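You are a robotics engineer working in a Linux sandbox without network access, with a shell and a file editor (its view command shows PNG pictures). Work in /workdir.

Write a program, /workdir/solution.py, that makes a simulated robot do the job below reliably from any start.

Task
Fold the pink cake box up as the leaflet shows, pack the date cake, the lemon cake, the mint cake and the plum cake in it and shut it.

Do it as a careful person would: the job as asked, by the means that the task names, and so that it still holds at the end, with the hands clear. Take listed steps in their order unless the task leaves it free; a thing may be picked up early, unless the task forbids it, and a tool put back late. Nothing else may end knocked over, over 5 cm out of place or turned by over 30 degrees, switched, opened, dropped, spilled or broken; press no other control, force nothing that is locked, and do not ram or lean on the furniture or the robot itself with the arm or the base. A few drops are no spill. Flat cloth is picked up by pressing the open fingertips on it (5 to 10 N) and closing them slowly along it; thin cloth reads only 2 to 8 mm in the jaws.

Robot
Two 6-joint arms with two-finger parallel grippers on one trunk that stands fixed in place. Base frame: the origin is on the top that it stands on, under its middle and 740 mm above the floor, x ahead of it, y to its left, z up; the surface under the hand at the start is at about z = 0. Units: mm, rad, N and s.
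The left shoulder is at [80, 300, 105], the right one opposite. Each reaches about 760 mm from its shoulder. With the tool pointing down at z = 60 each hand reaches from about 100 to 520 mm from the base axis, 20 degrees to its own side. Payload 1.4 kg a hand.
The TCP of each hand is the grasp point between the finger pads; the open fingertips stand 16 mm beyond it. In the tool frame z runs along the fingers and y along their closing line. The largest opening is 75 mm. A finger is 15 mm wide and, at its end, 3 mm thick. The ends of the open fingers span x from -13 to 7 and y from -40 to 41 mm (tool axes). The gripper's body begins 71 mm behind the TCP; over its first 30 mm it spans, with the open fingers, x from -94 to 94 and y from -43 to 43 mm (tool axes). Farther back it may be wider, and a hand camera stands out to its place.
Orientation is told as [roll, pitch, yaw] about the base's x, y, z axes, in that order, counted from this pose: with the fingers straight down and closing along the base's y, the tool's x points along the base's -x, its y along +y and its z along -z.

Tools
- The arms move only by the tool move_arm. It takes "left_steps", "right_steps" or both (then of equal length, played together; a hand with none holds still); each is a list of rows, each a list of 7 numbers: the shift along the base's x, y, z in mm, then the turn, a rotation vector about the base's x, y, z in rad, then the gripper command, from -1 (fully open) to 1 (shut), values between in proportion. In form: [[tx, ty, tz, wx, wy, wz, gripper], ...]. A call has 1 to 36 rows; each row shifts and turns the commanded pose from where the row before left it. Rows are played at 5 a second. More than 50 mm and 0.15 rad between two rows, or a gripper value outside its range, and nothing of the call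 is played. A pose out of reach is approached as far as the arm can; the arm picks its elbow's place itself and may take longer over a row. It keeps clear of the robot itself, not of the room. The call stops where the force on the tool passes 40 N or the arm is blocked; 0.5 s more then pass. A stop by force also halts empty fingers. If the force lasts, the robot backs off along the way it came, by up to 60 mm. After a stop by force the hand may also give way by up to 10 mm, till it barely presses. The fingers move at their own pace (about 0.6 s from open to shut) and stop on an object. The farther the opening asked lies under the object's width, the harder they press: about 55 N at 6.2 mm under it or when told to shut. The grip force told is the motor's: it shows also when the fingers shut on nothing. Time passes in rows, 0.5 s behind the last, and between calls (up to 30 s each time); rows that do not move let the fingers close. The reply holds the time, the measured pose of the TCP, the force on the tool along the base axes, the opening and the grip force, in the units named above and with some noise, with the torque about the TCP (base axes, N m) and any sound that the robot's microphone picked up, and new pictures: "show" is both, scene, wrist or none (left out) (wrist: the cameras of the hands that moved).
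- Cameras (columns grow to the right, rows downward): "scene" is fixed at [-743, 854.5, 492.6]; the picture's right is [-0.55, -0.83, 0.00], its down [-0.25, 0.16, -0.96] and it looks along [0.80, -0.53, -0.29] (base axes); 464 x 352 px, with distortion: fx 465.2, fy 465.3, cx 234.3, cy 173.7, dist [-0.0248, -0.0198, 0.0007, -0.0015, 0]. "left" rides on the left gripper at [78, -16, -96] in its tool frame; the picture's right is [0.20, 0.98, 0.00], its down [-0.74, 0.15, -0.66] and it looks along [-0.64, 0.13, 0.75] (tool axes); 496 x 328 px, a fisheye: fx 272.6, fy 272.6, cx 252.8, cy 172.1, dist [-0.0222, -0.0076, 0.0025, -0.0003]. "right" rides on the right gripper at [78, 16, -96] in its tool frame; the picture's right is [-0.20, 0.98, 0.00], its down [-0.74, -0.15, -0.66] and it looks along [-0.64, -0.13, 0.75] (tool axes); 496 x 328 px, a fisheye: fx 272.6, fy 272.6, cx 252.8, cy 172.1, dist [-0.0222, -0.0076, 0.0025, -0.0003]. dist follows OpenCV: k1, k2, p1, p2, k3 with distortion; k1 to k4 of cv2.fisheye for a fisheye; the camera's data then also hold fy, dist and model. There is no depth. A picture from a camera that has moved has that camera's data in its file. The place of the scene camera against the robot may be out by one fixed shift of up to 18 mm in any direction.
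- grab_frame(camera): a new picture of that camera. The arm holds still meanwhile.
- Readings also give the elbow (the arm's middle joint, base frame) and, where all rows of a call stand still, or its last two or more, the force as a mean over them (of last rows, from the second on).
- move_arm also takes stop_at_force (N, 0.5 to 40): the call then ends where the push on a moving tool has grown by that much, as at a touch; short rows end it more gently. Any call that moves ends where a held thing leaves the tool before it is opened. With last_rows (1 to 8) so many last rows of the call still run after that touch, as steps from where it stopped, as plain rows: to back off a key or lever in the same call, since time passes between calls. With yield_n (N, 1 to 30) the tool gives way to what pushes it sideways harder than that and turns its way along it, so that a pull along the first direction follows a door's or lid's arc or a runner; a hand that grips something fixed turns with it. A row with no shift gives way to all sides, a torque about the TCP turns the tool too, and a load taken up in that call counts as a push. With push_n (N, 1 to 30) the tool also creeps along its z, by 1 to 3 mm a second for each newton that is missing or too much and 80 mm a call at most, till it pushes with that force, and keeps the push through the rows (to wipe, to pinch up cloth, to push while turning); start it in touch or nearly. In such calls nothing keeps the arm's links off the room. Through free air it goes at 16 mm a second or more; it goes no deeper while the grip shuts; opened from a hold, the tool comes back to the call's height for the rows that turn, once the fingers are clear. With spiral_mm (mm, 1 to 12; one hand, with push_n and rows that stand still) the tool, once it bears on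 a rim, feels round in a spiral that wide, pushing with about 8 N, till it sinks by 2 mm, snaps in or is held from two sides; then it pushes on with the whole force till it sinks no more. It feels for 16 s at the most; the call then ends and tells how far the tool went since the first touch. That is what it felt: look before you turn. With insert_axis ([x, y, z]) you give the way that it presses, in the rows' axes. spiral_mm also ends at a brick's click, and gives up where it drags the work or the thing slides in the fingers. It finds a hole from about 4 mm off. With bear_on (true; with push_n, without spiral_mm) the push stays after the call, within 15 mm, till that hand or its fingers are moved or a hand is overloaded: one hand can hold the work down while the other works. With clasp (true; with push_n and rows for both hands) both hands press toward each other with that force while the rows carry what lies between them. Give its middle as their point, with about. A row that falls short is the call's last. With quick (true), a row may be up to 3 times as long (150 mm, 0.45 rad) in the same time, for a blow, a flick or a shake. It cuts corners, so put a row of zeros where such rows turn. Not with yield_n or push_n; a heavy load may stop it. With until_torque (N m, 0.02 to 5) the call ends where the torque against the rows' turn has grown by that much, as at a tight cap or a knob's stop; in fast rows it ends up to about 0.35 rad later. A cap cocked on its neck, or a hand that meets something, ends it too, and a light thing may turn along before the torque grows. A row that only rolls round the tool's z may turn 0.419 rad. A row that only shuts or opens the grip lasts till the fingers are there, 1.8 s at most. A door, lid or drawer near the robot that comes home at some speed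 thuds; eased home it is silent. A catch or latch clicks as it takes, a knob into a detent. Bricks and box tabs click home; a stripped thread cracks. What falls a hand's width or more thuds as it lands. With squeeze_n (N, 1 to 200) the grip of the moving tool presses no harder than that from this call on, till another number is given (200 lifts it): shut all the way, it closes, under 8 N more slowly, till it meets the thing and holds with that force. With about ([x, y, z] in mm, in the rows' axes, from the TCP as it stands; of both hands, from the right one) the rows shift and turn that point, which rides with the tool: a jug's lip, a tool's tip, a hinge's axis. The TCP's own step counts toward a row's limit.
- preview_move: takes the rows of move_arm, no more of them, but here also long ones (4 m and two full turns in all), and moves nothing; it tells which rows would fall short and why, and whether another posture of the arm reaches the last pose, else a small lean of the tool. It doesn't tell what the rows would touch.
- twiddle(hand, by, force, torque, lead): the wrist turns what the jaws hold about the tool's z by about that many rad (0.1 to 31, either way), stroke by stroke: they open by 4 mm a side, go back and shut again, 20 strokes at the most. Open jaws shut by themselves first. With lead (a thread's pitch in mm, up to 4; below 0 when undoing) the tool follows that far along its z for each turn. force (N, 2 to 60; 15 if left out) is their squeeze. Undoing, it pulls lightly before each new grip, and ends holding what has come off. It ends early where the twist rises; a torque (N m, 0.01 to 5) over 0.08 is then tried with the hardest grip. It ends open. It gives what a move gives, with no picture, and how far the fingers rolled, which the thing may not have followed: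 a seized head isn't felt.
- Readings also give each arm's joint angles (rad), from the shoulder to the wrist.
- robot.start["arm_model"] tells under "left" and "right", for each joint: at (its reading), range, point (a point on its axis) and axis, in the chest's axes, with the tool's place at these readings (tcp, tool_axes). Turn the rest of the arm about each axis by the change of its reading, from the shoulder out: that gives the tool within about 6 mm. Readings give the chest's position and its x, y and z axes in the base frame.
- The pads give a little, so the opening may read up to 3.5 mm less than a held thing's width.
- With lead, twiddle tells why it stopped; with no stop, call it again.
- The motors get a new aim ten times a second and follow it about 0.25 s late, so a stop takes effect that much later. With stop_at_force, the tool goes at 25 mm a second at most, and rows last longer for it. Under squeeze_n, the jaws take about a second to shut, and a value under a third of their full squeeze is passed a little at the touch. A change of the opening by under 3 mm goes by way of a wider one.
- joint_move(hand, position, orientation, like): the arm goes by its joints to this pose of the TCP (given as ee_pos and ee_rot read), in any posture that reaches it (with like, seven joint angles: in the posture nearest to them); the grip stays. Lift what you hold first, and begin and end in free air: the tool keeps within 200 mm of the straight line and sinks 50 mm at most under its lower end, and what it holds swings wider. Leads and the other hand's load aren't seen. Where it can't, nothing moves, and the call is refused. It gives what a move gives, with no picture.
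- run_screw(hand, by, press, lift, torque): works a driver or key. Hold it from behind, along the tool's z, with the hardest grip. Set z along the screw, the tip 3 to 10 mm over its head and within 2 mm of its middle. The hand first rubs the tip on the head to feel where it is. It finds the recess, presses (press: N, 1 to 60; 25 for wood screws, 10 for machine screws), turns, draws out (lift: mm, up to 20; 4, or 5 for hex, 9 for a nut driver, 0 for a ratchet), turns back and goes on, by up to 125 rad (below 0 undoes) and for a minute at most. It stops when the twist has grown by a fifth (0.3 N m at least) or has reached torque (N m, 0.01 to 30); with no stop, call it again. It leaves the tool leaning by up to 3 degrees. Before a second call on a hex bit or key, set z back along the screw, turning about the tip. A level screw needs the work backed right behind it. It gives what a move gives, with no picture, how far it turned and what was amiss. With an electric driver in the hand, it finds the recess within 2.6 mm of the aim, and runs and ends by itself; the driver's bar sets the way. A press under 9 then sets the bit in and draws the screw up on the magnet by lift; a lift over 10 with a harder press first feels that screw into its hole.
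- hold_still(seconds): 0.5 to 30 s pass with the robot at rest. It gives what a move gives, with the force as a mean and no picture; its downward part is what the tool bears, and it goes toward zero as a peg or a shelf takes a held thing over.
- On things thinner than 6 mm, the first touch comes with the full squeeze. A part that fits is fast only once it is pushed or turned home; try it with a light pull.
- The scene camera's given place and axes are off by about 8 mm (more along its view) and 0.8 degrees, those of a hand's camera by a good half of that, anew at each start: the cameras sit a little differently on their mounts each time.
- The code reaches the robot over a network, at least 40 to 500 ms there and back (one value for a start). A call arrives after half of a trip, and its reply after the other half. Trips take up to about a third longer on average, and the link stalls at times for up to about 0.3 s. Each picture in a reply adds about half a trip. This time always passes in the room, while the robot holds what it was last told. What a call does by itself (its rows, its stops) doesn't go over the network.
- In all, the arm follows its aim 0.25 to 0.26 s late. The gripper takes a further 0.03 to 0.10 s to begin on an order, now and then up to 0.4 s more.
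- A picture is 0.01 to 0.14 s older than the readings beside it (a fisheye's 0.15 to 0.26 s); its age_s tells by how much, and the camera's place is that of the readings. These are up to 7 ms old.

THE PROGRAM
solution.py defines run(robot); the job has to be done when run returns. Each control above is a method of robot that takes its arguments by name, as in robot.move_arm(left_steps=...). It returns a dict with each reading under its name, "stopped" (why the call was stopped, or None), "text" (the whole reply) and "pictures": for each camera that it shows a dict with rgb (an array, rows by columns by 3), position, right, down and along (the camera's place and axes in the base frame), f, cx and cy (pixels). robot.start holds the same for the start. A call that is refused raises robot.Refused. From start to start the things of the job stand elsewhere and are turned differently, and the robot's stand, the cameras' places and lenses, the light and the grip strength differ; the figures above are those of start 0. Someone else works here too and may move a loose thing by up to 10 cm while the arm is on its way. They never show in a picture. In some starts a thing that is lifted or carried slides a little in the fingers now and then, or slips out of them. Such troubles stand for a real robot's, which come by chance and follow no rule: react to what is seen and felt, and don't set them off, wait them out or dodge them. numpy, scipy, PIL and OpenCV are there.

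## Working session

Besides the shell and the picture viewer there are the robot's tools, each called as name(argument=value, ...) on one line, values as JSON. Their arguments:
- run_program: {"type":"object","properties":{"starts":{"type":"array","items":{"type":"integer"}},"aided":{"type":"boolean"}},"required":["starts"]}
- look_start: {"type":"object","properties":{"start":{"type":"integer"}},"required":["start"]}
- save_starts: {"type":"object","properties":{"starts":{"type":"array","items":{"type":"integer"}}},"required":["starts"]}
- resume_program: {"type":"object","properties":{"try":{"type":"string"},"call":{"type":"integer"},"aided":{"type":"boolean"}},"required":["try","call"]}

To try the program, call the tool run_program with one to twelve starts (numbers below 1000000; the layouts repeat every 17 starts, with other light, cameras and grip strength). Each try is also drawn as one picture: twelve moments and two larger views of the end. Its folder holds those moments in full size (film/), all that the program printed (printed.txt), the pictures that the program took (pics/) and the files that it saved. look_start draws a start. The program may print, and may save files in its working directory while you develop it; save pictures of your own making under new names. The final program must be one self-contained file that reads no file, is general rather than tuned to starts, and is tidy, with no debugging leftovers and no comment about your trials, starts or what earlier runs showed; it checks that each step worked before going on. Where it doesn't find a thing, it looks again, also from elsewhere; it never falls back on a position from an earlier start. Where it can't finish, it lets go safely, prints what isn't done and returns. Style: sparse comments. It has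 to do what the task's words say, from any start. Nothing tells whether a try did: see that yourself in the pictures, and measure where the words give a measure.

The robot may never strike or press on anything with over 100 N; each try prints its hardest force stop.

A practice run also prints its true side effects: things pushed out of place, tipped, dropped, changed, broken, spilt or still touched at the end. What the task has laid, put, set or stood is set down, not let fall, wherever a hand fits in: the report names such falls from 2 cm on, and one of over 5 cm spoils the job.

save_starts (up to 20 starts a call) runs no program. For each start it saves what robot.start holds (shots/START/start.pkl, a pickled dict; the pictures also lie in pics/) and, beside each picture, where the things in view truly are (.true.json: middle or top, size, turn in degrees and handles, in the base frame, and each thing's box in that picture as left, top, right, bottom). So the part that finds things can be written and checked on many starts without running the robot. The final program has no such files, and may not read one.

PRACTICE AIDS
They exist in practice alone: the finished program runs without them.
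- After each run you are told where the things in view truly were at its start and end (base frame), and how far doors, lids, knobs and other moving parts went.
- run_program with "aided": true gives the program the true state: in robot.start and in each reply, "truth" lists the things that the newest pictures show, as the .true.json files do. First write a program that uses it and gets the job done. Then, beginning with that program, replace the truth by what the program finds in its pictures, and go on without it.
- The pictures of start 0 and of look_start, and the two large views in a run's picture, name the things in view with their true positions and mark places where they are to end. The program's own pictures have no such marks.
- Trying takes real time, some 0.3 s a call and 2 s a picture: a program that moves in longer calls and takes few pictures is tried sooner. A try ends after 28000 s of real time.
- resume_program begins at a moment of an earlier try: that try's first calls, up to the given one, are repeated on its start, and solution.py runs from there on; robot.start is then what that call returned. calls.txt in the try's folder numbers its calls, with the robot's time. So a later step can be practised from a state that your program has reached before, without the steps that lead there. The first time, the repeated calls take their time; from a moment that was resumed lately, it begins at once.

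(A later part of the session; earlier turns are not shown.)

```bash
cd /workdir && cat src/hands.py src/dev.py src/t1.py
```

```text
class Hands:
    """Both arms at the table: getting about, holding the box down and sliding it to where a task can be done."""

    def __init__(self, robot):
        self.robot, self.rng = robot, np.random.default_rng(0)
        self.belief = Belief({side: inverse(side, read_pose(robot.start, side), RECKONED)[0] for side in SIGN})
        self.arms = {side: Arm(robot, side, self.belief) for side in SIGN}
        for side, arm in self.arms.items():
            arm.other = self.arms[OTHER[side]]
        self.room = self.holding = None
        self.setbacks = 0

    @property
    def B(self):
        return self.belief.box(self.belief.x)[0]

    @property
    def angles(self):
        return self.belief.box(self.belief.x)[1]

    def sight(self, arm, q, view=None):
        balls = np.vstack([np.c_[spheres(arm.other.side, arm.other.q, arm.other.opening), RADII], STAND_BALLS])
        balls[:, :3] = apply(inv(forward(arm.side, q + self.belief.offsets(arm.side))[0] @ arm.seat), balls[:, :3])
        return Sight(view or arm.view, arm.side, q, arm.seat, arm.opening, balls)

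    def snap(self, arm):
        time.sleep(0.5)
        arm.view = View(self.robot.grab_frame(camera=arm.side)['pictures'][arm.side])
        return self.sight(arm, arm.bent(arm.view.T @ inv(arm.mount)))

    def outlooks(self, arm, target, heights=(65, 190)):
        """Free postures in which the hand's camera sees the target past the fingers, the nearest first."""
        spots = self.rng.uniform((-280, -280, heights[0]), (280, 280, heights[1]), (150, 40, 3)) + target * (1, 1, 0)
        T = np.concatenate([pointing(arm.side, p, *self.rng.uniform((-20, -30, -105), (45, 30, 105))) for p in spots])
        q, reach = inverse(arm.side, T)
        C = T @ arm.seat
        u, v = arm.view.pixels(dot(np.swapaxes(C[:, :3, :3], 1, 2), (target - C[:, :3, 3])[:, None])).T
        q = q[(reach > 0.1) & (np.abs(u / arm.view.w - 0.5) < 0.3) & (np.abs(v / arm.view.h - 0.25) < 0.13)]
        q = q[self.clearance(arm.side, q, arm.opening) > 25]
        return q[np.argsort(norm((q - arm.q) * JOINT_SWEEP))]

    def look_at(self, arm, target):
        """Brings a camera over a point, with no panel in between."""
        q = self.outlooks(arm, target)[:150]
        if not len(q):
            raise Trouble(f'the {arm.side} hand finds no place to look from')
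        rays = (forward(arm.side, q)[0] @ arm.seat)[:, :3, 3] - target
        line = apply(inv(self.B), target + np.linspace(0.1, 1, 25)[:, None, None] * rays)
        hidden = from_panels(line, self.angles, raised_panels(self.angles)).min(0) < 12
        cost = 500 * hidden + 2 * norm(rays[:, :2]) + norm(rays) + norm((q - arm.q) * JOINT_SWEEP) / 3
        self.travel(arm, q[cost.argmin()], WIDE)

    def see(self, arm, *names):
        """Looks until the box's place and the named creases are known; returns whether the hand had to move for it."""
        for attempt in range(6):
            sight = self.snap(arm)
            if self.belief.update(sight) < FOUND:
                self.belief.stir(min(6 * 2.5 ** attempt, 40), creases=3 * attempt)
                if attempt:
                    places = seeds(self.B[:3, 3], 140, 20, heading(self.B) / DEG + np.arange(-36, 37, 12))
                    self.belief.suspect(locate('box', [sight], self.belief, places, (15, 15, 0, 0.1))[0])
            elif self.belief.haze(sight, names) < 1 + attempt / 3:
                self.belief.suspects.clear()
                return attempt > 0
            name = max(names, key=self.belief.doubt, default='base')
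            postures = self.outlooks(arm, apply(self.B @ panel_frames(self.angles)[name], vec(*np.mean(PANELS[name][3], 0), 0)))[:30]
            if len(postures):
                cost = [self.belief.promise(self.sight(arm, q - self.belief.offsets(arm.side)), names) for q in postures]
                self.travel(arm, postures[np.argmin(cost + norm((postures - arm.q) * JOINT_SWEEP) / 1500)], arm.at['opening'])
        raise Trouble('the box is not seen plainly')

    def gaps(self, side, q, opening, avoid=None):
        P, other = spheres(side, q, opening), self.arms[OTHER[side]]
        P[..., :FINGERS, 2] -= 10 * self.arms[side].laden
        avoid = spheres(other.side, other.q, other.opening)[None] if avoid is None else avoid
        box = (from_panels(apply(inv(self.B), P), self.angles, raised_panels(self.angles)) - RADII).min(-1)
        tucked = norm((P[..., :-10, :] - FOOT[side])[..., :2]).min(-1) - 20
        return np.stack([*self.room.gaps(P), np.minimum(box + 5, 99), tucked, *(between_arms(P, a) for a in avoid)], -1)

    def clearance(self, side, q, opening, avoid=None):
        return self.gaps(side, q, opening, avoid).min(-1)

    def travel(self, arm, goal, opening):
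        def gaps(q):
            return np.concatenate([self.gaps(arm.side, q, max(opening, arm.opening)), *(norm((q - bar) * JOINT_SWEEP)[..., None] / 6 for bar in barred)], -1)

        barred = []
        for attempt in range(5):
            route, lack = find_route(gaps, arm.q, goal, self.rng)
            try:
                if lack < 6 + 3 * attempt:
                    return arm.swing(route[1:], opening)
            except Barred:
                arm.regain()
                if norm((goal - arm.q) * JOINT_SWEEP) < 30:
                    return
                barred.append(arm.q)
                with suppress(Barred):
                    arm.swing([route[from_segment(arm.q, route[:-1], route[1:]).argmin()]], opening)
        raise Trouble(f'the {arm.side} arm finds no free route')

    def approach(self, arm, way):
        w = way.points[0]
        q = inverse(arm.side, tool_pose(w))[0]
        if norm((q - arm.q) * JOINT_SWEEP) > 20:
            self.travel(arm, q, 0 if w['shut'] else w['opening'])

    def park(self, arm, avoid=None):
        spots = [FOOT[arm.side] + (r * np.cos(az), r * np.sin(az), z) for az in np.arange(-2.2, 2.3, 0.2) for r in (170, 240, 330) for z in (-15, 30)]
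        q, reach = inverse(arm.side, np.concatenate([pointing(arm.side, np.array(spots), 10, 0, roll) for roll in (0, 80, -80)]))
        q = q[reach > 0.05]
        worth = 20 * np.minimum(self.clearance(arm.side, q, arm.opening, avoid), 45) - norm((q - arm.q) * JOINT_SWEEP)
        self.travel(arm, q[worth.argmax()], arm.at['opening'])

    def clear_for(self, side, way):
        """Takes the other arm out of the way."""
        arm = self.arms[OTHER[side]]
        q = np.vstack([inverse(side, way.keys().poses())[0], self.arms[side].q])
        avoid = spheres(side, np.vstack([q, (q[0] + q[-1]) / 2]), WIDE)
        if min(between_arms(spheres(arm.side, arm.q, arm.opening), a) for a in avoid) < 40:
            self.park(arm, avoid)

    def retreat(self, arm, opening, height=63):
        """Takes the load off a hand and draws it up, slanting away from whatever is near."""
        tip, start = arm.tip(arm.at['finger']), Way(points=[arm.at])
        slants = [vec(0, 0, 0)] + [r * arc(a)[0][[1, 2, 0]] for r in (20, 45) for a in range(0, 360, 45)]
        ways = [start[:].to(force=0.7 * arm.at['force'] * Z).to().to(opening=opening, shut=False).to(tip + slant + max(height - tip[2], 10) * Z, speed=30)[1:] for slant in slants]
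        q, reach = inverse(arm.side, np.array([way.poses()[-1] for way in ways]))
        worth = np.minimum(np.minimum(self.clearance(arm.side, q, opening), 200 * reach), 25) - norm(np.array(slants)) / 5
        for k in np.argsort(-worth)[:4]:
            try:
                return arm.follow(ways[k])
            except Trouble:
                ways = [way[-1:] for way in ways]

    def insist(self, arm, way, **options):
        """Follows a way to its end, although card that yields in the jaws counts as lost and stops both arms."""
        press = Way(points=[arm.other.at])
        for _ in range(8):
            try:
                return arm.follow(way, **options)
            except Slip:
                way = arm.rest
                if self.holding:
                    arm.other.follow(press)

    def let_go(self):
        if self.holding:
            arm, self.holding = self.holding, None
            self.retreat(arm, 0)

    def hold(self, arm, T, press):
        tip = apply(T, TIP)
        way = Way(T[:3, :3]).to(tip + 60 * Z).to(tip + 8 * Z).to(tip, -2 * Z).to(force=press * Z).to(force=self.B[:3, :3] @ press)
        self.clear_for(arm.side, way)
        self.approach(arm, way)
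        self.holding = arm
        try:
            arm.follow(way)
        except Barred:
            if arm.force[2] > 0.8 * press[2]:
                raise

    def arrive(self, arm, way):
        """Goes to where a way in the box's frame begins and looks; returns whether the box still lies where it did."""
        B = self.B
        self.approach(arm, way.placed(B))
        self.belief.stir(3)
        strayed = self.see(arm)
        if apart(B, self.B, 150) < 22:
            if strayed:
                self.approach(arm, way.placed(self.B))
            return True

    def arrange(self, task):
        """A plan for the task; the box is first slid to another place if it cannot be done where it lies."""
        self.let_go()
        for way in task.ways:
            way.cost += self.rng.uniform(0, 2 * min(self.setbacks, 4))
        for attempt in range(5):
            plan = plan_at(self.room, self.B, task)
            if plan.score >= 9 - 3 * attempt:
                return plan
            better = plan_elsewhere(self.room, self.B, task, self.rng, self.angles)
            if better.score > plan.score + 3:
                move = plan_slide(self.room, self.B, better.B, self.angles)
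                arm = self.arms[move.side]
                self.clear_for(arm.side, move.way)
                way = move.way.placed(inv(self.B))
                if self.arrive(arm, way):
                    arm.follow(way.placed(self.B))
                    self.belief.stir(9, move.B, 2)
                    self.see(arm)
            elif plan.way:
                return plan
        raise Stuck('no place was found where both hands reach the box')

    def begin(self, task):
        """Brings both hands into place for a task; returns the working arm and the style of its way."""
        for _ in range(4):
            plan = self.arrange(task)
            arm = self.arms[plan.side]
            if plan.hold is None:
                self.clear_for(plan.side, plan.way.placed(self.B))
            else:
                self.hold(arm.other, plan.hold, task.press)
            if self.arrive(arm, plan.way):
                return arm, plan.way.style
        raise Trouble('the box does not stay in place')

import pickle, glob, os, traceback
np.set_printoptions(precision=1, suppress=True, linewidth=170)
PARTS = {'right side': 'side+', 'left side': 'side-', 'right front ear': 'fear+', 'left front ear': 'fear-', 'right back ear': 'bear+', 'left back ear': 'bear-', 'front wall': 'front', 'wall top': 'top', 'inner wall': 'inner', 'back wall': 'back', 'lid': 'lid', 'right lid wing': 'wing+', 'left lid wing': 'wing-', 'lid flap': 'tuck'}

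def xyh(B): return '(%.0f,%.0f,%.0f)' % (B[0, 3], B[1, 3], heading(B) / DEG)

class Spy:
    """wraps the robot: logs calls, keeps the truth"""
    def __init__(s, robot):
        s.robot = robot; s.start = robot.start
        if s.start.get('time', 1) > 0: s.start = dict(s.start if 'left_ee_pos' in s.start else robot.hold_still(seconds=0.5), pictures=pickle.load(open('/workdir/shots/1/start.pkl', 'rb'))['pictures'], truth=[])
        s.extra = int('left_ee_pos' not in robot.start); s.Refused = robot.Refused
        s.quiet = False; s.n = 0; s.log = []; s.known = {}; s.things = {}; s.B = None; s.marks = {}
        s.see(s.start)
    def __getattr__(s, name):
        def call(**kw):
            r = getattr(s.robot, name)(**kw); s.n += 1
            s.log.append(dict(r, n=s.n, call=name, kw=kw))
            extra = [l for l in r['text'].split('\n') if not l.startswith(('right_', 'left_', 'chest', 'time', 'left joints', 'right joints', 'stops so far')) and 'picture' not in l.lower() and not l.startswith(('truth', 'truly'))]
            if extra and name != 'grab_frame': print('   #%d' % s.n, *[e.replace('; the commanded pose is now the measured one', '')[:200] for e in extra][:3])
            if r.get('pictures'): s.see(r)
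            return r
        return call
    def see(s, r):
        o = []; s.fresh = set()
        for t in r.get('truth', []):
            s.things[t['name']] = t
            if t['name'] == 'pink cake box':
                B = flat(*t['centre'][:2], (t['yaw'] - 90) * DEG)
                if s.B is None or xyh(B) != xyh(s.B) or t.get('tilt'): o.insert(0, f"box {xyh(B)}" + (f" tilt {t['tilt']}" if t.get('tilt') else ''))
                s.B = B
            elif 'now' in t:
                k = PARTS.get(t['name'][14:], t['name'])
                if abs(t['now'] - s.known.get(k, 0)) > 0.9: o.append(f"{k}:{t['now']:.0f}")
                s.known[k] = t['now']; s.fresh.add(k)
        if o and not s.quiet: print('   #%d truth' % s.n, ', '.join(o))

class Dev(Job):
    def __init__(s, robot):
        s.spy = Spy(robot)
        Job.__init__(s, s.spy)
        s.L, s.R = s.arms['left'], s.arms['right']
        globals()['D'] = s
    known = property(lambda s: s.spy.known)
    def peek(s, *cams):
        for c in cams: s.spy.grab_frame(camera=getattr(c, 'side', c))
    def snap(s, arm):
        s.spy.quiet = True; sight = Job.snap(s, arm); s.spy.quiet = False
        sight.entry = s.spy.log[-1]
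        sight.entry['keep'] = dict(tag='', side=arm.side, q=sight.q, seat=arm.seat, mount=arm.mount, range=sight.range, view=sight.view.__dict__, offsets=s.belief.offsets(arm.side), things=dict(s.spy.things), known=dict(s.known), B=s.spy.B)
        return sight
    names = (); limit = 2000
    def see(s, arm, *names):
        s.names = names
        try: return Job.see(s, arm, *names)
        finally: s.names = ()
    def report(s, sight, share):
        b = s.belief; a = s.angles; names = s.names; T = s.spy.B
        if T is None: return print('   #%d see %s %.2f h%.1f' % (s.spy.n, sight.side[0], share, b.haze(sight, names)), xyh(s.B), *['%s %.0f~%.0f' % (k, a[k], b.doubt(k)) for k in names])
        D = inv(T) @ s.B
        print('   #%d see %s %.2f h%.1f' % (s.spy.n, sight.side[0], share, b.haze(sight, names)), xyh(T), 'd(%.0f,%.0f,%.1f)' % (*D[:2, 3], heading(D) / DEG),
              *['%s %.0f(%+.0f~%.0f)' % (k, s.known.get(k, 0), a[k] - s.known.get(k, 0), b.doubt(k)) + '?' * (k not in s.spy.fresh) for k in NAMES[1:] if k in names or k in s.spy.fresh and abs(a[k] - s.known[k]) > 7])
    def arrange(s, task):
        t = time.process_time(); plan = Job.arrange(s, task); s.note('  plan ' + traceback.extract_stack()[-3].name + ' %.0fs' % (time.process_time() - t), plan); return plan
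    def achieve(s, step, name):
        def logged(s, name):
            s.mark(s.spy.n)
            if s.L.reply['time'] > s.limit or s.rounds > 6: raise RuntimeError('dev limit')
            try: done = step(s, name)
            except Trouble as e: print('  TROUBLE #%d' % s.spy.n, str(e)[:90], [f.name for f in traceback.extract_tb(e.__traceback__)][1:]); raise
            print('DONE' if done else ' again', step.__name__, name, '#%d' % s.spy.n, 't%.0f cpu%.0f' % (s.L.reply['time'], time.process_time()), {k: round(v) for k, v in (s.known or s.angles).items() if abs(v) > 1.5 and not (k in TRAY and abs(v - 90) < 4)} if done else ''); return done
        Job.achieve(s, logged, name)
    def recover(s, name):
        try: Job.recover(s, name)
        except Trouble as e: print('  TROUBLE in recover #%d' % s.spy.n, str(e)[:90]); raise
    def note_cake(s, name, C, *a):
        t = s.spy.things.get(name + ' cake'); Job.note_cake(s, name, C, *a)
        print('   #%d cake' % s.spy.n, name, xyh(C), 'z%.0f' % C[2, 3], 'in' + xyh(s.packed[name]) if name in s.packed else '', *(['true', vec(*t['centre']) - 11 * Z, t['yaw'], t.get('tilt') or ''] if t else []))
    def carry(s, name, side, place, pick, drop):
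        print('  carry', name, side, xyh(inv(s.B) @ place), 'tilt %.0f' % (np.arccos(-pick[2, 2]) / DEG)); Job.carry(s, name, side, place, pick, drop)
    def reach_for(s, arm, name, way):
        if way.style: print('  shove', name, 'r%.0f' % norm((s.cakes[name][:3, 3] - FOOT[arm.side])[:2]), way.style)
        return Job.reach_for(s, arm, name, way)
    def note(s, tag, plan):
        print(tag, xyh(plan.B), plan.side, *['z%s x%s' % (v[:3, 2], v[:3, 0]) if isinstance(v, np.ndarray) and v.ndim == 2 else '%.0f' % v if isinstance(v, float) else v for v in (plan.way.style if isinstance(plan.way.style, tuple) else [plan.way.style])], round(plan.score), '' if plan.hold is None else 'hold %s' % apply(inv(plan.B) @ plan.hold, TIP)[:2].round())
    def mark(s, tag):
        own = {k: v for k, v in s.__dict__.items() if k not in ('robot', 'spy', 'arms', 'L', 'R', 'holding', 'belief', 'steps')}
        s.spy.marks[tag] = pickle.dumps(dict(n=s.spy.n, known=dict(s.known), things=dict(s.spy.things), B=s.spy.B, holding=s.holding and s.holding.side, belief=s.belief.__dict__, own=dict(own, room={k: v for k, v in s.room.__dict__.items() if k != 'belief'}), left=len(s.steps),
                                arms={h: {k: v for k, v in a.__dict__.items() if k not in ('robot', 'other', 'belief', 'view', 'rest')} for h, a in s.arms.items()}))
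    def resume(s, run, tag):
        m = pickle.loads(pickle.load(open(f'/workdir/runs/{run}/marks.pkl', 'rb'))[tag])
        s.spy.n, s.spy.known, s.spy.things, s.spy.B = m['n'] + s.spy.extra, m['known'], m['things'], m['B']
        s.belief.__dict__.update(m['belief']); s.steps = s.steps[-m['left']:]
        for h, a in s.arms.items(): a.__dict__.update(m['arms'][h])
        s.__dict__.update(m['own']); s.room = Room.__new__(Room); s.room.__dict__.update(m['own']['room'], belief=s.belief); s.holding = m['holding'] and s.arms[m['holding']]
    def rep(s, arm, H, tag=''):
        w = arm.at; p = apply(inv(H), arm.tip(w['finger']))
        print('   #%d' % s.spy.n, tag, 'tip', p, 'err', p - apply(inv(H), w['p']), 'F', (H[:3, :3].T @ arm.force).round(), 'o', arm.opening, 'g', arm.reply[arm.side + '_grip_force'])
    def stepwise(s, arm, way, H, cuts=None, cams=None):
        cuts = range(1, len(way.points)) if cuts is None else cuts
        for i, j in zip([0, *cuts], [*cuts, None]):
            s.insist(arm, way[i:j].placed(H))
            s.rep(arm, H); s.peek(*(cams or [arm]))

_update, _stir = Belief.update, Belief.stir
def _logged_update(b, sight):
    prior = pickle.dumps(b.__dict__); share = _update(b, sight)
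    if b is D.belief and hasattr(sight, 'entry'):
        sight.entry['keep'].update(prior=prior, post=pickle.dumps(b.__dict__), share=share, names=D.names); D.report(sight, share)
    return share
def _logged_stir(b, shift, B=None, creases=0.0):
    if B is not None and shift: print('  slide', xyh(b.box(b.x)[0]), '->', xyh(B))
    _stir(b, shift, B, creases)
Belief.update, Belief.stir = _logged_update, _logged_stir

def run(robot):
    d = Dev(robot)
    try: main(d)
    except Exception: print('END', traceback.format_exc()[-700:])
    finally:
        pickle.dump(d.spy.log, open('log.pkl', 'wb')); pickle.dump(d.spy.marks, open('marks.pkl', 'wb')); print(' ' * 3000)

def main(d):
    d.survey()
    print('survey', xyh(d.room.leaflet), xyh(d.room.board), [(t['centre'][:2], t['yaw']) for k, t in d.spy.things.items() if k in ('cake box leaflet', 'cake board')])
    d.work()
    print('END all done')
```

```bash
cd /workdir && cat src/arms.py src/box.py src/plan.py
```

```text
TIP = vec(1.3, 0, 16)
WIDE = 75.0


class Trouble(Exception):
    """A step did not go as planned."""


class Slip(Trouble):
    """The jaws have lost what they held."""


class Barred(Trouble):
    """The robot has held an arm back from itself."""


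class Stuck(Trouble):
    """There is no place for the box where the hands can do a task."""


class Way:
    """Waypoints of a fingertip (finger 1 or -1 along the tool's y, 0 for the middle), each with the force it is to exert."""

    def __init__(self, R=None, opening=0.0, finger=0, points=()):
        self.points, self.cost, self.style = list(points), 0.0, None
        self.last = self.points[-1] if self.points else dict(R=R, opening=opening, finger=finger, shut=False, speed=30.0)

    def __getitem__(self, part):
        return Way(points=self.points[part])

    def offered(self, style, cost=0.0):
        self.style, self.cost = style, cost
        return self

    def keys(self):
        """The few waypoints that stand for all of them."""
        spots = np.array([np.r_[apply(tool_pose(w), -80 * Z), w['p'], 3 * w['force']] for w in self.points])
        chosen, gaps = [0], norm(spots - spots[0])
        while gaps.max() > 28:
            chosen.append(gaps.argmax())
            gaps = np.minimum(gaps, norm(spots - spots[chosen[-1]]))
        return Way(points=[self.points[i] for i in sorted(chosen)])

    def to(self, p=None, force=(0, 0, 0), **changes):
        self.last = dict(self.last, force=vec(*force), **changes)
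        if p is not None:
            self.last['p'] = vec(*p)
        self.points.append(self.last)
        return self

    def placed(self, T, extra=0.0):
        R = T[:3, :3]
        return Way(points=[dict(w, p=apply(T, w['p']), R=R @ w['R'], force=R @ w['force'] + extra) for w in self.points])

    def poses(self):
        return np.array([tool_pose(w) for w in self.points])

    def openings(self):
        return np.array([w['opening'] for w in self.points])


def joined(*ways):
    return Way(points=[w for way in ways for w in way.points])


def tool_pose(w):
    return pose(w['p'] - w['R'] @ (TIP + Y * w['finger'] * w['opening'] / 2), w['R'])


def waypoint(T, opening, finger=0):
    return Way(T[:3, :3], opening, finger).to(apply(T, TIP + Y * finger * opening / 2)).last


def row_between(A, B):
    return np.r_[B[:3, 3] - A[:3, 3], rotvec(B[:3, :3] @ A[:3, :3].T)]


class Arm:
    """One soft arm: keeps track of its commanded pose and leads it so that the fingertip goes where it should."""

    def __init__(self, robot, side, belief):
        self.robot, self.side, self.belief, self.reply = robot, side, belief, robot.start
        self.other, self.asked, self.view = None, self.opening, View(robot.start['pictures'][side])
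        self.laden, self.clicks = False, 0
        self.seat = self.mount = inv(self.read) @ self.view.T
        self.forget()

    def forget(self):
        self.command, self.lead = self.read, np.zeros(6)
        self.at = waypoint(self.T, self.opening)

    @property
    def read(self):
        return read_pose(self.reply, self.side)

    def reckon(self, T):
        return inverse(self.side, T, RECKONED)[0]

    def bent(self, read):
        """The joint angles at a pose as read, with the bending that the motors do not sense."""
        q = self.reckon(read)
        return q + sag(self.side, q) - UNREAD_GIVE * (self.reckon(self.command) - q)

    @property
    def q(self):
        return self.bent(self.read) + self.belief.offsets(self.side)

    @property
    def T(self):
        return forward(self.side, self.q)[0]

    @property
    def opening(self):
        return self.reply[self.side + '_opening']

    @property
    def force(self):
        return -vec(*self.reply[self.side + '_ft_force'])

    @property
    def miss(self):
        return self.tip(self.at['finger']) - self.at['p']

    def tip(self, finger=0):
        return apply(self.T, TIP + Y * finger * self.opening / 2)

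    def follow(self, way, **options):
        fine = []
        for index, w in enumerate(way.points):
            a = dict(waypoint(tool_pose(self.at), self.at['opening'], w['finger']), force=self.at['force'])
            turn = rotvec(w['R'] @ a['R'].T)
            n = int(max(norm(w['p'] - a['p']) / w['speed'], norm(turn) / 0.13, norm(w['force'] - a['force']) / 6,
                        abs(w['opening'] - a['opening']) / 20)) + 1
            s, drop = 0, max(a['p'][2] - w['p'][2], 1e-3)
            while s < 0.999:
                gentle = max(3.5, 0.5 * (a['p'][2] - s * drop - 10))
                s = min(s + 1 / n, s + gentle / drop, 1)
                fine.append(dict(w, index=index, R=rot(s * turn) @ a['R'], **{k: a[k] + s * (w[k] - a[k]) for k in ('p', 'opening', 'force')}))
            self.at = w
        q = inverse(self.side, np.array([tool_pose(w) for w in fine]))[0]
        J = jacobian(self.side, q, np.array([w['p'] for w in fine]))[..., :3]
        load = dot(J, np.array([w['force'] for w in fine])[:, None]) / STIFFNESS
        try:
            self.play(q, load, [0 if w['shut'] else w['opening'] for w in fine], **options)
        finally:
            self.rest = way[fine[self.reached]['index']:]

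    def settle(self):
        """Adds to the force until the fingertip stands where it should; returns what was added."""
        before = self.at['force']
        for _ in range(3):
            if norm(self.miss) < 2.5:
                break
            J = jacobian(self.side, self.q, self.at['p'])[:, :3]
            more = np.linalg.solve(J.T @ (J / STIFFNESS[:, None]), -self.miss)
            self.follow(Way(points=[dict(self.at, force=self.at['force'] + more * min(1, 4 / norm(more)))]))
        return self.at['force'] - before

    def swing(self, postures, opening, **options):
        """Straight in joint space through the postures."""
        q = [inverse(self.side, tool_pose(self.at))[0], *postures]
        self.at = waypoint(forward(self.side, q[-1])[0], opening)
        self.play(np.array(q[1:]), np.zeros((len(postures), 6)), [opening] * len(postures), **options)
        self.regain()

    def play(self, postures, loads, openings, **options):
        rows, commands, ends = [], [self.command], []
        before, aim = self.q, self.reckon(self.command)
        for q, load, opening in zip(postures, loads, openings):
            self.lead = np.clip(self.lead + (q - before) * 3, -FRICTION_LAG, FRICTION_LAG)
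            goal = q - self.belief.offsets(self.side) - sag(self.side, q) + (1 + UNREAD_GIVE) * load + self.lead
            goal = np.clip(goal, Q_LO + 0.01, Q_HI - 0.01)
            goal[1:4] += max(0.42 - goal[2], 0) * vec(-0.5, 1, -0.5)
            if self.laden or abs(opening - self.asked) > 3.3 or opening in (0, WIDE):
                self.asked = 0 if self.laden else opening
            n = 1
            while True:
                chain = [commands[-1], *forward(self.side, np.linspace(aim, goal, n + 1)[1:], RECKONED)[0]]
                steps = np.array([row_between(A, B) for A, B in zip(chain, chain[1:])])
                excess = max(norm(steps[:, :3]).max() / 46, norm(steps[:, 3:]).max() / 0.147)
                if excess <= 1:
                    break
                n = max(n + 1, int(n * excess))
            rows += [[*map(float, step), float(np.clip(1 - 2 * self.asked / WIDE, -1, 1))] for step in steps]
            commands += chain[1:]
            before, aim, self.reached = q, goal, len(ends)
            ends.append(len(rows))
        for i in range(0, len(rows), 36):
            start = self.read
            self.reply = self.robot.move_arm(**{self.side + '_steps': rows[i:i + 36]}, **options)
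            refusal = re.search(r'row (\d+): (the arm would meet[^;]*); short by ([\d.]+) mm', self.reply['text'])
            self.other.reply, self.clicks = self.reply, self.clicks + self.reply['text'].count('click')
            if self.reply['stopped']:
                row = re.search(r'row (\d+)', self.reply['stopped'])
                self.reached = np.searchsorted(ends, i + int(row[1] if row else 1))
                self.forget()
                self.other.forget()
                raise (Slip if 'left the tool' in self.reply['stopped'] else Trouble)(f'the {self.side} arm was {self.reply["stopped"]}')
            if refusal:
                k, force = i + int(refusal[1]), self.at['force']
                self.forget()
                self.command = blend(commands[k], commands[k - 1], min(float(refusal[3]) / (norm(vec(*rows[k - 1][:3])) + 0.1), 1))
                self.at = dict(self.at, force=force)
                raise Barred(f'on the {self.side}, {refusal[2]}')
            self.track(commands[i], commands[min(i + 36, len(rows))], start)

    def track(self, first, last, start):
        """The robot may have dropped a loaded command before the call; the motors' torque tells."""
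        wrench = np.r_[self.force, -1000 * vec(*self.reply[self.side + '_moment'])]
        q = self.reckon(self.read)
        felt = forward(self.side, q + jacobian(self.side, q) @ wrench / STIFFNESS, RECKONED)[0][:3, 3]
        dropped = pose(last[:3, 3] - first[:3, 3] + start[:3, 3], last[:3, :3] @ first[:3, :3].T @ start[:3, :3])
        self.command = dropped if norm(felt - last[:3, 3]) > 25 + norm(felt - dropped[:3, 3]) else last

    def regain(self):
        """In free air the readings tell where the command lies."""
        self.command = forward(self.side, self.reckon(self.read) + self.lead, RECKONED)[0]


CARD = 3.0


def both_ways(half):
    return half + [(x, -y) for x, y in half[::-1]]


def blank_panels():
    """name: (parent, point on its crease, direction away from the parent, outline), all in the flat blank."""
    panels = {
        'base': (None, (0, 0), (1, 0), both_ways([(-86.5, 81.5), (86.5, 81.5)])),
        'front': ('base', (86.5, 0), (1, 0), both_ways([(86.5, 82.8), (134, 82.8)])),
        'top': ('front', (134, 0), (1, 0), both_ways([(134, 79.5), (141.5, 79.5)])),
        'inner': ('top', (141.5, 0), (1, 0), both_ways([(141.5, 79.5), (185.5, 77)])),
        'back': ('base', (-86.5, 0), (-1, 0), both_ways([(-135, 81.5), (-86.5, 81.5)])),
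        'lid': ('back', (-135, 0), (-1, 0), both_ways([(-297, 77.5), (-135, 77.5)])),
        'tuck': ('lid', (-297, 0), (-1, 0), both_ways([(-337, 60), (-297, 71)])),
    }
    for s, mark in (1, '+'), (-1, '-'):
        for name, parent, point, out, outline in (
                ('side', 'base', (0, 81.5), (0, 1), [(-83, 81.5), (-83, 129.5), (83, 129.5), (83, 81.5)]),
                ('fear', 'side' + mark, (83, 106), (1, 0), [(83, 83.5), (83, 128), (125, 128), (141, 118), (141, 83.5)]),
                ('bear', 'side' + mark, (-83, 106), (-1, 0), [(-138, 83.5), (-138, 118), (-122, 128), (-83, 128), (-83, 83.5)]),
                ('wing', 'lid', (-216, 77.5), (0, 1), [(-289, 77.5), (-274, 116), (-184, 116), (-165, 107), (-150, 96), (-142, 85), (-140.5, 77.5)])):
            panels[name + mark] = (parent, (point[0], s * point[1]), (out[0], s * out[1]), [(x, s * y) for x, y in outline][::s])
    return panels


PANELS = blank_panels()


def panel_frames(angles):
    """Where each panel's points of the flat blank lie in the box's frame; angles in degrees."""
    frames = {None: np.eye(4)}
    for name, (parent, point, out, _) in PANELS.items():
        frames[name] = frames[parent] @ turn_about(vec(*point, CARD / 2), angles.get(name, 0) * DEG * vec(out[1], -out[0], 0))
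    return frames


def crease(name, along=0.0):
    """Frame on the table under a crease of the flat blank, y away from the parent panel."""
    _, point, out, _ = PANELS[name]
    R = frame(Z, vec(*out, 0))
    return pose(vec(*point, 0) + along * R[:, 0], R)


def rim_points(angles, step=45):
    frames, points = panel_frames(angles), []
    for name, (*_, outline) in PANELS.items():
        corners = np.array([(x, y, CARD / 2) for x, y in outline])
        for a, b in zip(corners, np.roll(corners, 1, 0)):
            points += list(apply(frames[name], np.linspace(a, b, int(norm(b - a) / step) + 1, endpoint=False)))
    return np.unique(np.round(np.array(points) / 4), axis=0) * 4


def raised_panels(angles):
    return [name for name, F in panel_frames(angles).items() if F[2, 2] < 0.99 or F[2, 3] > 5]


def carried(name):
    """A panel and all that hang on it."""
    return [name] + [panel for child in PANELS if PANELS[child][0] == name for panel in carried(child)]


class Task:
    """A piece of work on the box: ways for the working hand to choose from, and spots where the other may hold it down."""

    def __init__(self, ways, states, spots=None, press=(0, 0, -12), spot_costs=0.0):
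        self.ways, self.states, self.spots, self.press, self.spot_costs = ways, states, spots, vec(*press), spot_costs
        self.holds, self.sides, self.keep_free = None, SIGN, []
        self.points = np.unique(np.vstack([rim_points(angles) for angles in states]), axis=0)

    def room_at(self, room, B):
        p = apply(B, self.points[self.points[:, 2] > 20])
        return np.min([room.for_box(B, self.points), *(norm(p - ball[:3]).min(-1, initial=np.inf) - ball[3] for ball in self.keep_free)], 0)


def ease(room, side, T, openings, forces, at_cakes=False):
    """How well (mm) an arm gets through rows of poses while it exerts the forces; its spheres, as they stand and as commanded."""
    q, reach = inverse(side, T)
    margin, P = 200 * reach.min(-1), np.zeros(T.shape[:-2] + (2, len(RADII), 3))
    ok = margin > 0
    if ok.any():
        q, T = q[ok], T[ok]
        tips = T[..., :3, 3] + T[..., :3, :3] @ TIP
        J = jacobian(side, q, tips)[..., :3]
        bend = dot(J, np.broadcast_to(forces, ok.shape + tips.shape[1:])[ok][..., None, :]) / STIFFNESS
        real, commanded = spheres(side, q, openings), spheres(side, q + (1 + UNREAD_GIVE) * bend - room.belief.offsets(side), openings)
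        P[ok] = np.stack([real, commanded], -3)
        spare = np.minimum(q + bend - Q_LO, Q_HI - q - bend).min(-1)
        margin[ok] = np.min([200 * reach[ok], 200 * spare + 15, 300 * (0.44 - np.hypot(bend[..., 1:4].sum(-1), bend[..., 4])),
                             3 * (98 - norm((J * bend[..., None]).sum(-2))), *room.gaps(real, True)[:-1 if at_cakes else None],
                             (from_body(commanded[..., :-10, :]) - RADII[:-10]).min(-1) - 3,
                             np.where(tips[..., 2] < 10, 25 - room.beyond(tips, room.table), np.inf)], (0, -1))
    return margin, P


def way_ease(room, side, B, way, at_cakes=False):
    keys = way.keys()
    forces = np.array([w['force'] for w in keys.points])
    return ease(room, side, B[..., None, :, :] @ keys.poses(), keys.openings(), forces @ np.swapaxes(B[..., :3, :3], -1, -2), at_cakes)


def pointing(side, p, tilt, sway=0, roll=0):
    """Tool poses with the fingertip at points p, tilted away from the arm's foot and swayed sideways (degrees)."""
    out = p - FOOT[side]
    R = rot(-tilt * DEG * Y) @ rot(sway * DEG * X) @ rot(roll * DEG * Z) @ DOWN
    T = flat(p[..., 0], p[..., 1], np.arctan2(out[..., 1], out[..., 0])) @ pose(-R @ TIP, R)
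    T[..., 2, 3] += p[..., 2]
    return T


HOLDS = [(tilt, sway, roll) for tilt in (14, 27, 38, 0, -12) for sway in (0, 20, -20) for roll in (0, 80, -80)]
ENOUGH = 25.0


def best_hold(room, side, B, task, other):
    """The best pose in which an arm holds the box down beside the other arm's spheres."""
    T = np.concatenate([pointing(side, apply(B, task.spots), *hold) for hold in HOLDS]) if task.holds is None else B @ task.holds
    above = pose(60 * Z) @ T
    margin, P = ease(room, side, np.stack([T, above], 1), 0, vec(B[:3, :3] @ task.press, 0 * Z))
    ok = margin > 0
    if not ok.any():
        return margin.max(), None
    T, P, lifted, margin = T[ok], P[ok, 0], P[ok, 1, 0], margin[ok]
    margin = np.min([margin, between_arms(P[:, None], other).min((-1, -2)), between_arms(lifted, other[0, 0])], 0)
    local = apply(inv(B), P[:, 0])
    if task.holds is not None:
        return margin.max(), T[margin.argmax()]
    for angles in task.states:
        margin = np.minimum(margin, (from_panels(local, angles, raised_panels(angles)) - RADII).min(-1) + 8)
    awkward = np.concatenate([np.full(len(task.spots), ((tilt - 10) / 10) ** 2 + abs(sway) / 7 + abs(roll) / 50) + task.spot_costs
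                              for tilt, sway, roll in HOLDS])[ok]
    best = np.argmax(np.minimum(margin, ENOUGH) - awkward)
    return margin[best], T[best]


def options(room, B, task):
    """For each place of the box, the scores of all (side, way) pairs."""
    clear = task.room_at(room, B) + 8
    scores = np.full((len(B), 2, len(task.ways)), -np.inf)
    for i, side in enumerate(SIGN):
        limit = clear
        if task.spots is not None:
            far = norm((apply(B, task.spots) - FOOT[OTHER[side]])[..., :2])
            limit = np.minimum(clear, np.minimum(610 - far, far - 140).max(-1))
        ok = (limit > 0) & (side in task.sides)
        for k, way in enumerate(task.ways):
            scores[ok, i, k] = np.minimum(np.minimum(way_ease(room, side, B[ok], way)[0], limit[ok]), ENOUGH) - way.cost
    return scores


class Plan:
    def __init__(self, score=-np.inf, B=None, side=None, way=None, hold=None):
        self.score, self.B, self.side, self.way, self.hold = score, B, side, way, hold


def plan_at(room, B, task, scores=None, floor=-10.0, tries=8):
    scores = options(room, B[None], task)[0] if scores is None else scores
    best = Plan()
    for index in np.argsort(-scores, None)[:tries]:
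        score, side, way = scores.flat[index], list(SIGN)[index // len(task.ways)], task.ways[index % len(task.ways)]
        if score <= max(best.score, floor, -way.cost):
            continue
        hold = None
        if task.spots is not None:
            margin, hold = best_hold(room, OTHER[side], B, task, way_ease(room, side, B[None], way)[1][0])
            score = min(score, margin - way.cost) if margin > 0 else -np.inf
        if score > best.score:
            best = Plan(score, B, side, way, hold)
    return best


def places_near(B, rng, turning, n=6000):
    """Other places for the box, the nearest first, and the effort to get there."""
    shift = rng.normal(size=(n, 3)) * (1, 1, 0.006 * turning) * rng.uniform(15, 130, (n, 1))
    effort = norm(shift[:, :2]) + 200 * np.abs(shift[:, 2])
    shift, pivot = shift[np.argsort(effort)], pose(-80 * X)
    return B @ pivot @ flat(*shift.T) @ inv(pivot), np.sort(effort)


def plan_elsewhere(room, B, task, rng, angles):
    places, effort = places_near(B, rng, max(angles['side+'], angles['side-']) > 55)
    ok = task.room_at(room, places) > 0
    places, toll = places[ok], effort[ok] / 25
    best, worth = Plan(), -np.inf
    for i in range(0, len(places), 120):
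        if worth > ENOUGH - 3 - toll[i] - i / 40:
            break
        scores = options(room, places[i:i + 120], task)
        hopes = scores.max((1, 2)) - toll[i:i + 120]
        for k in np.argsort(-hopes)[:5]:
            if hopes[k] > worth and plan_slide(room, B, places[i + k], angles).way:
                plan = plan_at(room, places[i + k], task, scores[k], worth + toll[i + k], 3)
                if plan.score - toll[i + k] > worth:
                    best, worth = plan, plan.score - toll[i + k]
    return best


def slide_path(B0, B1, spot):
    a, b, turn = apply(B0, spot), apply(B1, spot), wrap(heading(B1) - heading(B0))
    s = np.linspace(0, 1, int(norm(b - a) / 25 + abs(turn) / 0.12) + 2)
    return flat(*(a + s[:, None] * (b - a)).T[:2], heading(B0) + s * turn) @ pose(-spot * (1, 1, 0))


DRAG = 10.0


def drag_holds(B, side, angles):
    """Tool poses in the box's frame from which it can be slid: jaws on a raised side, or else fingertips on a flat panel."""
    grips = [pose(crease(name, along)[:3, 3] + (33 if angles['back'] > 15 else 27) * Z, crease(name)[:3, :3] @ lean(t, flip, pitch)) @ pose(-TIP)
             for name in ('side+', 'side-') if angles[name] > 55
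             for along, (t, pitch), flip in product((0, -35, 35), ((4, 0), (4, -20), (4, 20), (4, -38)), (0, 1))]
    if grips:
        return np.array(grips), True
    spots = apply(B, [(x, y, CARD) for x in (40, 0, -40, -180, -216, -255) for y in (0, 35, -35)])
    return inv(B) @ np.concatenate([pointing(side, spots, tilt) for tilt in (14, 27, 0)]), False


def plan_slide(room, B0, B1, angles):
    """An arm and its way to slide the box from one place to another."""
    path, best, wide = slide_path(B0, B1, -40 * X), Plan(), 34 if angles['back'] > 15 else 50
    clear = room.for_box(path, rim_points(angles))
    if clear.min() < min(clear[0], 4) - 2:
        return best
    for side in SIGN:
        local, gripped = drag_holds(path[len(path) // 2], side, angles)
        T = np.concatenate([path @ local[:, None], pose(60 * Z) @ path[[0, -1]] @ local[:, None]], 1)
        margin, P = ease(room, side, T, wide, -DRAG * Z * (not gripped))
        others = [name for name in raised_panels(angles) if not (gripped and ('side' in name or 'ear' in name and angles[name] < 20))]
        margin = np.minimum(margin, (from_panels(apply(inv(B0), P[:, 0, 0]), angles, others) - RADII).min(-1) + 4)
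        scores = np.minimum(margin, ENOUGH) - 10 * (1 + local[:, 2, 2])
        k = scores.argmax()
        if margin[k] > 3 and scores[k] > best.score:
            tips = T[k, :-2, :3, 3] + T[k, :-2, :3, :3] @ TIP
            way = Way(T[k, 0, :3, :3], wide).to(tips[0] + 60 * Z).to(tips[0] + 15 * Z)
            if gripped:
                way.to(tips[0], speed=10).to(opening=12).to(opening=3, shut=True).to().to()
                for tip, R in zip(tips, T[k, :, :3, :3]):
                    way.to(tip + 2 * Z, R=R, speed=12)
                way.to(tips[-1]).to().to(opening=wide, shut=False).to()
            else:
                pull = 0.6 * DRAG * unit(tips[-1] - tips[0])
                way.to(tips[0], -DRAG * Z, speed=6)
                for tip, R in zip(tips[1:], T[k, 1:, :3, :3]):
                    way.to(tip, pull - DRAG * Z, R=R, speed=12)
                way.to(force=pull - DRAG * Z).to(force=-DRAG * Z).to()
            best = Plan(scores[k], B1, side, way.to(tips[-1] + 60 * Z, speed=30))
    return best


def find_route(gaps, start, goal, rng):
    """Postures that lead from start to goal in straight joint moves, as clear of things as can be."""
    def judge(routes):
        s = np.linspace(0, 1, 11)[:, None]
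        q = routes[:, :-1, None] + s * (routes[:, 1:, None] - routes[:, :-1, None])
        q = q.reshape(len(routes), -1, 6)
        away = [norm((q - end) * JOINT_SWEEP)[..., None] for end in (start, goal)]
        need = np.minimum(np.minimum(ends[0] + 0.12 * away[0], ends[1] + 0.12 * away[1]) - 3, ENOUGH)
        return np.maximum(need - gaps(q), 0).max((1, 2)), norm(np.diff(routes, axis=1) * JOINT_SWEEP).sum(-1)

    ends = gaps(np.array([start, goal]))
    best = np.linspace(start, goal, 5)
    lack = judge(best[None])[0][0]
    if lack <= 0:
        return best[[0, -1]], 0
    for spread in 0.25, 0.6, 0.9, 0.4, 0.25, 0.15, 0.08, 0.05:
        noise = rng.normal(size=(70, 5, 6)) * rng.uniform(0, 1, (70, 5, 1)) + rng.normal(size=(70, 1, 6))
        noise[0] = noise[:, 0] = noise[:, -1] = 0
        routes = best + noise * spread * rng.uniform(0.2, 1, (70, 1, 1)) * (0.5, 0.8, 0.8, 0.8, 0.4, 0.5)
        routes[:, 1:-1] = np.clip(routes[:, 1:-1], ROUTE_LO, ROUTE_HI)
        lacks, lengths = judge(routes)
        k = np.argmin(60 * lacks + lengths)
        best, lack = routes[k], lacks[k]
    return best, lack


JOINT_SWEEP = vec(350, 350, 350, 220, 160, 70)
ROUTE_LO, ROUTE_HI = vec(-2.4, -0.9, 0.55, -0.6, 0.6, -2.0), vec(2.4, 1.6, 2.9, 1.5, 2.55, 2.0)
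```

```bash
cd /workdir && cat tools/tr.py tools/p.sh tools/v.py; ls runs | tail -14
```

```text
"""tr.py run start a b : readings between calls a and b, fingertips in the believed box frame"""
import sys
exec(open('/workdir/tools/kept.py').read())
np.set_printoptions(precision=0,suppress=True)
L=log((int(sys.argv[1]),int(sys.argv[2]))); a,b=int(sys.argv[3]),int(sys.argv[4]); bel=Belief(); names=sys.argv[5:]
I=lambda v:'('+','.join('%.0f'%x for x in v)+')'
for r in L:
    if 'keep' in r and 'post' in r['keep']: bel.__dict__.update(pickle.loads(r['keep']['post'])); FOOT.update(bel.feet(bel.x))
    if not a<=r['n']<=b: continue
    B,ang=bel.box(bel.x)
    if r['call']=='grab_frame':
        k={PARTS[t['name'][14:]]:t['now'] for t in r.get('truth',[]) if 'now' in t}
        print(r['n'],'pic',r['kw']['camera'][0],xyh(B),*['%s %.0f/%.0f'%(n,k.get(n,np.nan),ang[n]) for n in names]); continue
    o=[]
    for h in SIGN:
        if h+'_steps' in r['kw'] or r['call']=='hold_still' or 'B' in os.environ:
            q=inverse(h,read_pose(r,h),RECKONED)[0]; T=forward(h,q+sag(h,q)+bel.offsets(h))[0]
            o+=[h[0],len(r['kw'].get(h+'_steps',[])),I(apply(inv(B)@T,TIP)),'F',I(-B[:3,:3].T@r[h+'_ft_force']),'o%.0f'%r[h+'_opening']]
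    print(r['n'],r['call'][:4],*o,(r['stopped'] or '')[:60],'click'*('click' in r['text']))
#!/bin/bash
# printed output of all starts of the last run (or run $R), filtered by grep pattern $1
cd /workdir; n=${R:-$(ls -d runs/* | sort -V | tail -1 | sed 's/runs.//;s/_.*//')}; date +%H:%M
for d in runs/${n}_start${S:-*}; do echo "## $d"; grep -v '^ *$' $d/printed.txt | grep -E "${1:-.}" | cut -c1-${W:-150} | tail -${N:-60}; done
"""v.py run start n1 n2 ... : pictures with the posterior overlay (n+'p': prior, n+'r': raw)"""
import sys
exec(open('/workdir/tools/kept.py').read())
def entries(run,start): return {r['n']:r for r in log((run,start)) if r.get('pictures')}
def sight_at(r):
    k=r['keep']; v=View.__new__(View); v.__dict__.update(k['view'])
    s=Sight(v,k['side'],k['q'],k['seat'],75,np.array([[0,0,-500.,1]])); s.range=k['range']; return s
def belief_at(r,which='post'):
    b=Belief(); b.__dict__.update(pickle.loads(r['keep'][which])); FOOT.update(b.feet(b.x)); return b
if __name__=='__main__' and len(sys.argv)>3:
    E=entries(int(sys.argv[1]),int(sys.argv[2])); ims=[]
    for a in sys.argv[3:]:
        r=E[int(a.strip('pr'))]
        if 'keep' in r and 'post' in r['keep'] and a[-1]!='r': ims.append(overlay(sight_at(r),belief_at(r,'prior' if a[-1]=='p' else 'post'),a))
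        else:
            im=bgr(list(r['pictures'].values())[0]['rgb']).astype(float); im=cv2.resize(np.clip(im*150/np.percentile(im.max(-1),70),0,255).astype(np.uint8),(496,328)); cv2.putText(im,a,(3,320),0,.42,(0,255,255),1); ims.append(im)
    ims=[cv2.resize(i,(496,328)) for i in ims]
    sheet(ims,min(len(ims),3 if len(ims)!=4 else 2),k=float(os.environ.get('K',1)))
118_start33
118_start5
119_start10
119_start12
119_start13
119_start15
119_start16
119_start2
119_start20
119_start4
119_start5
119_start6
119_start8
119_start9
```

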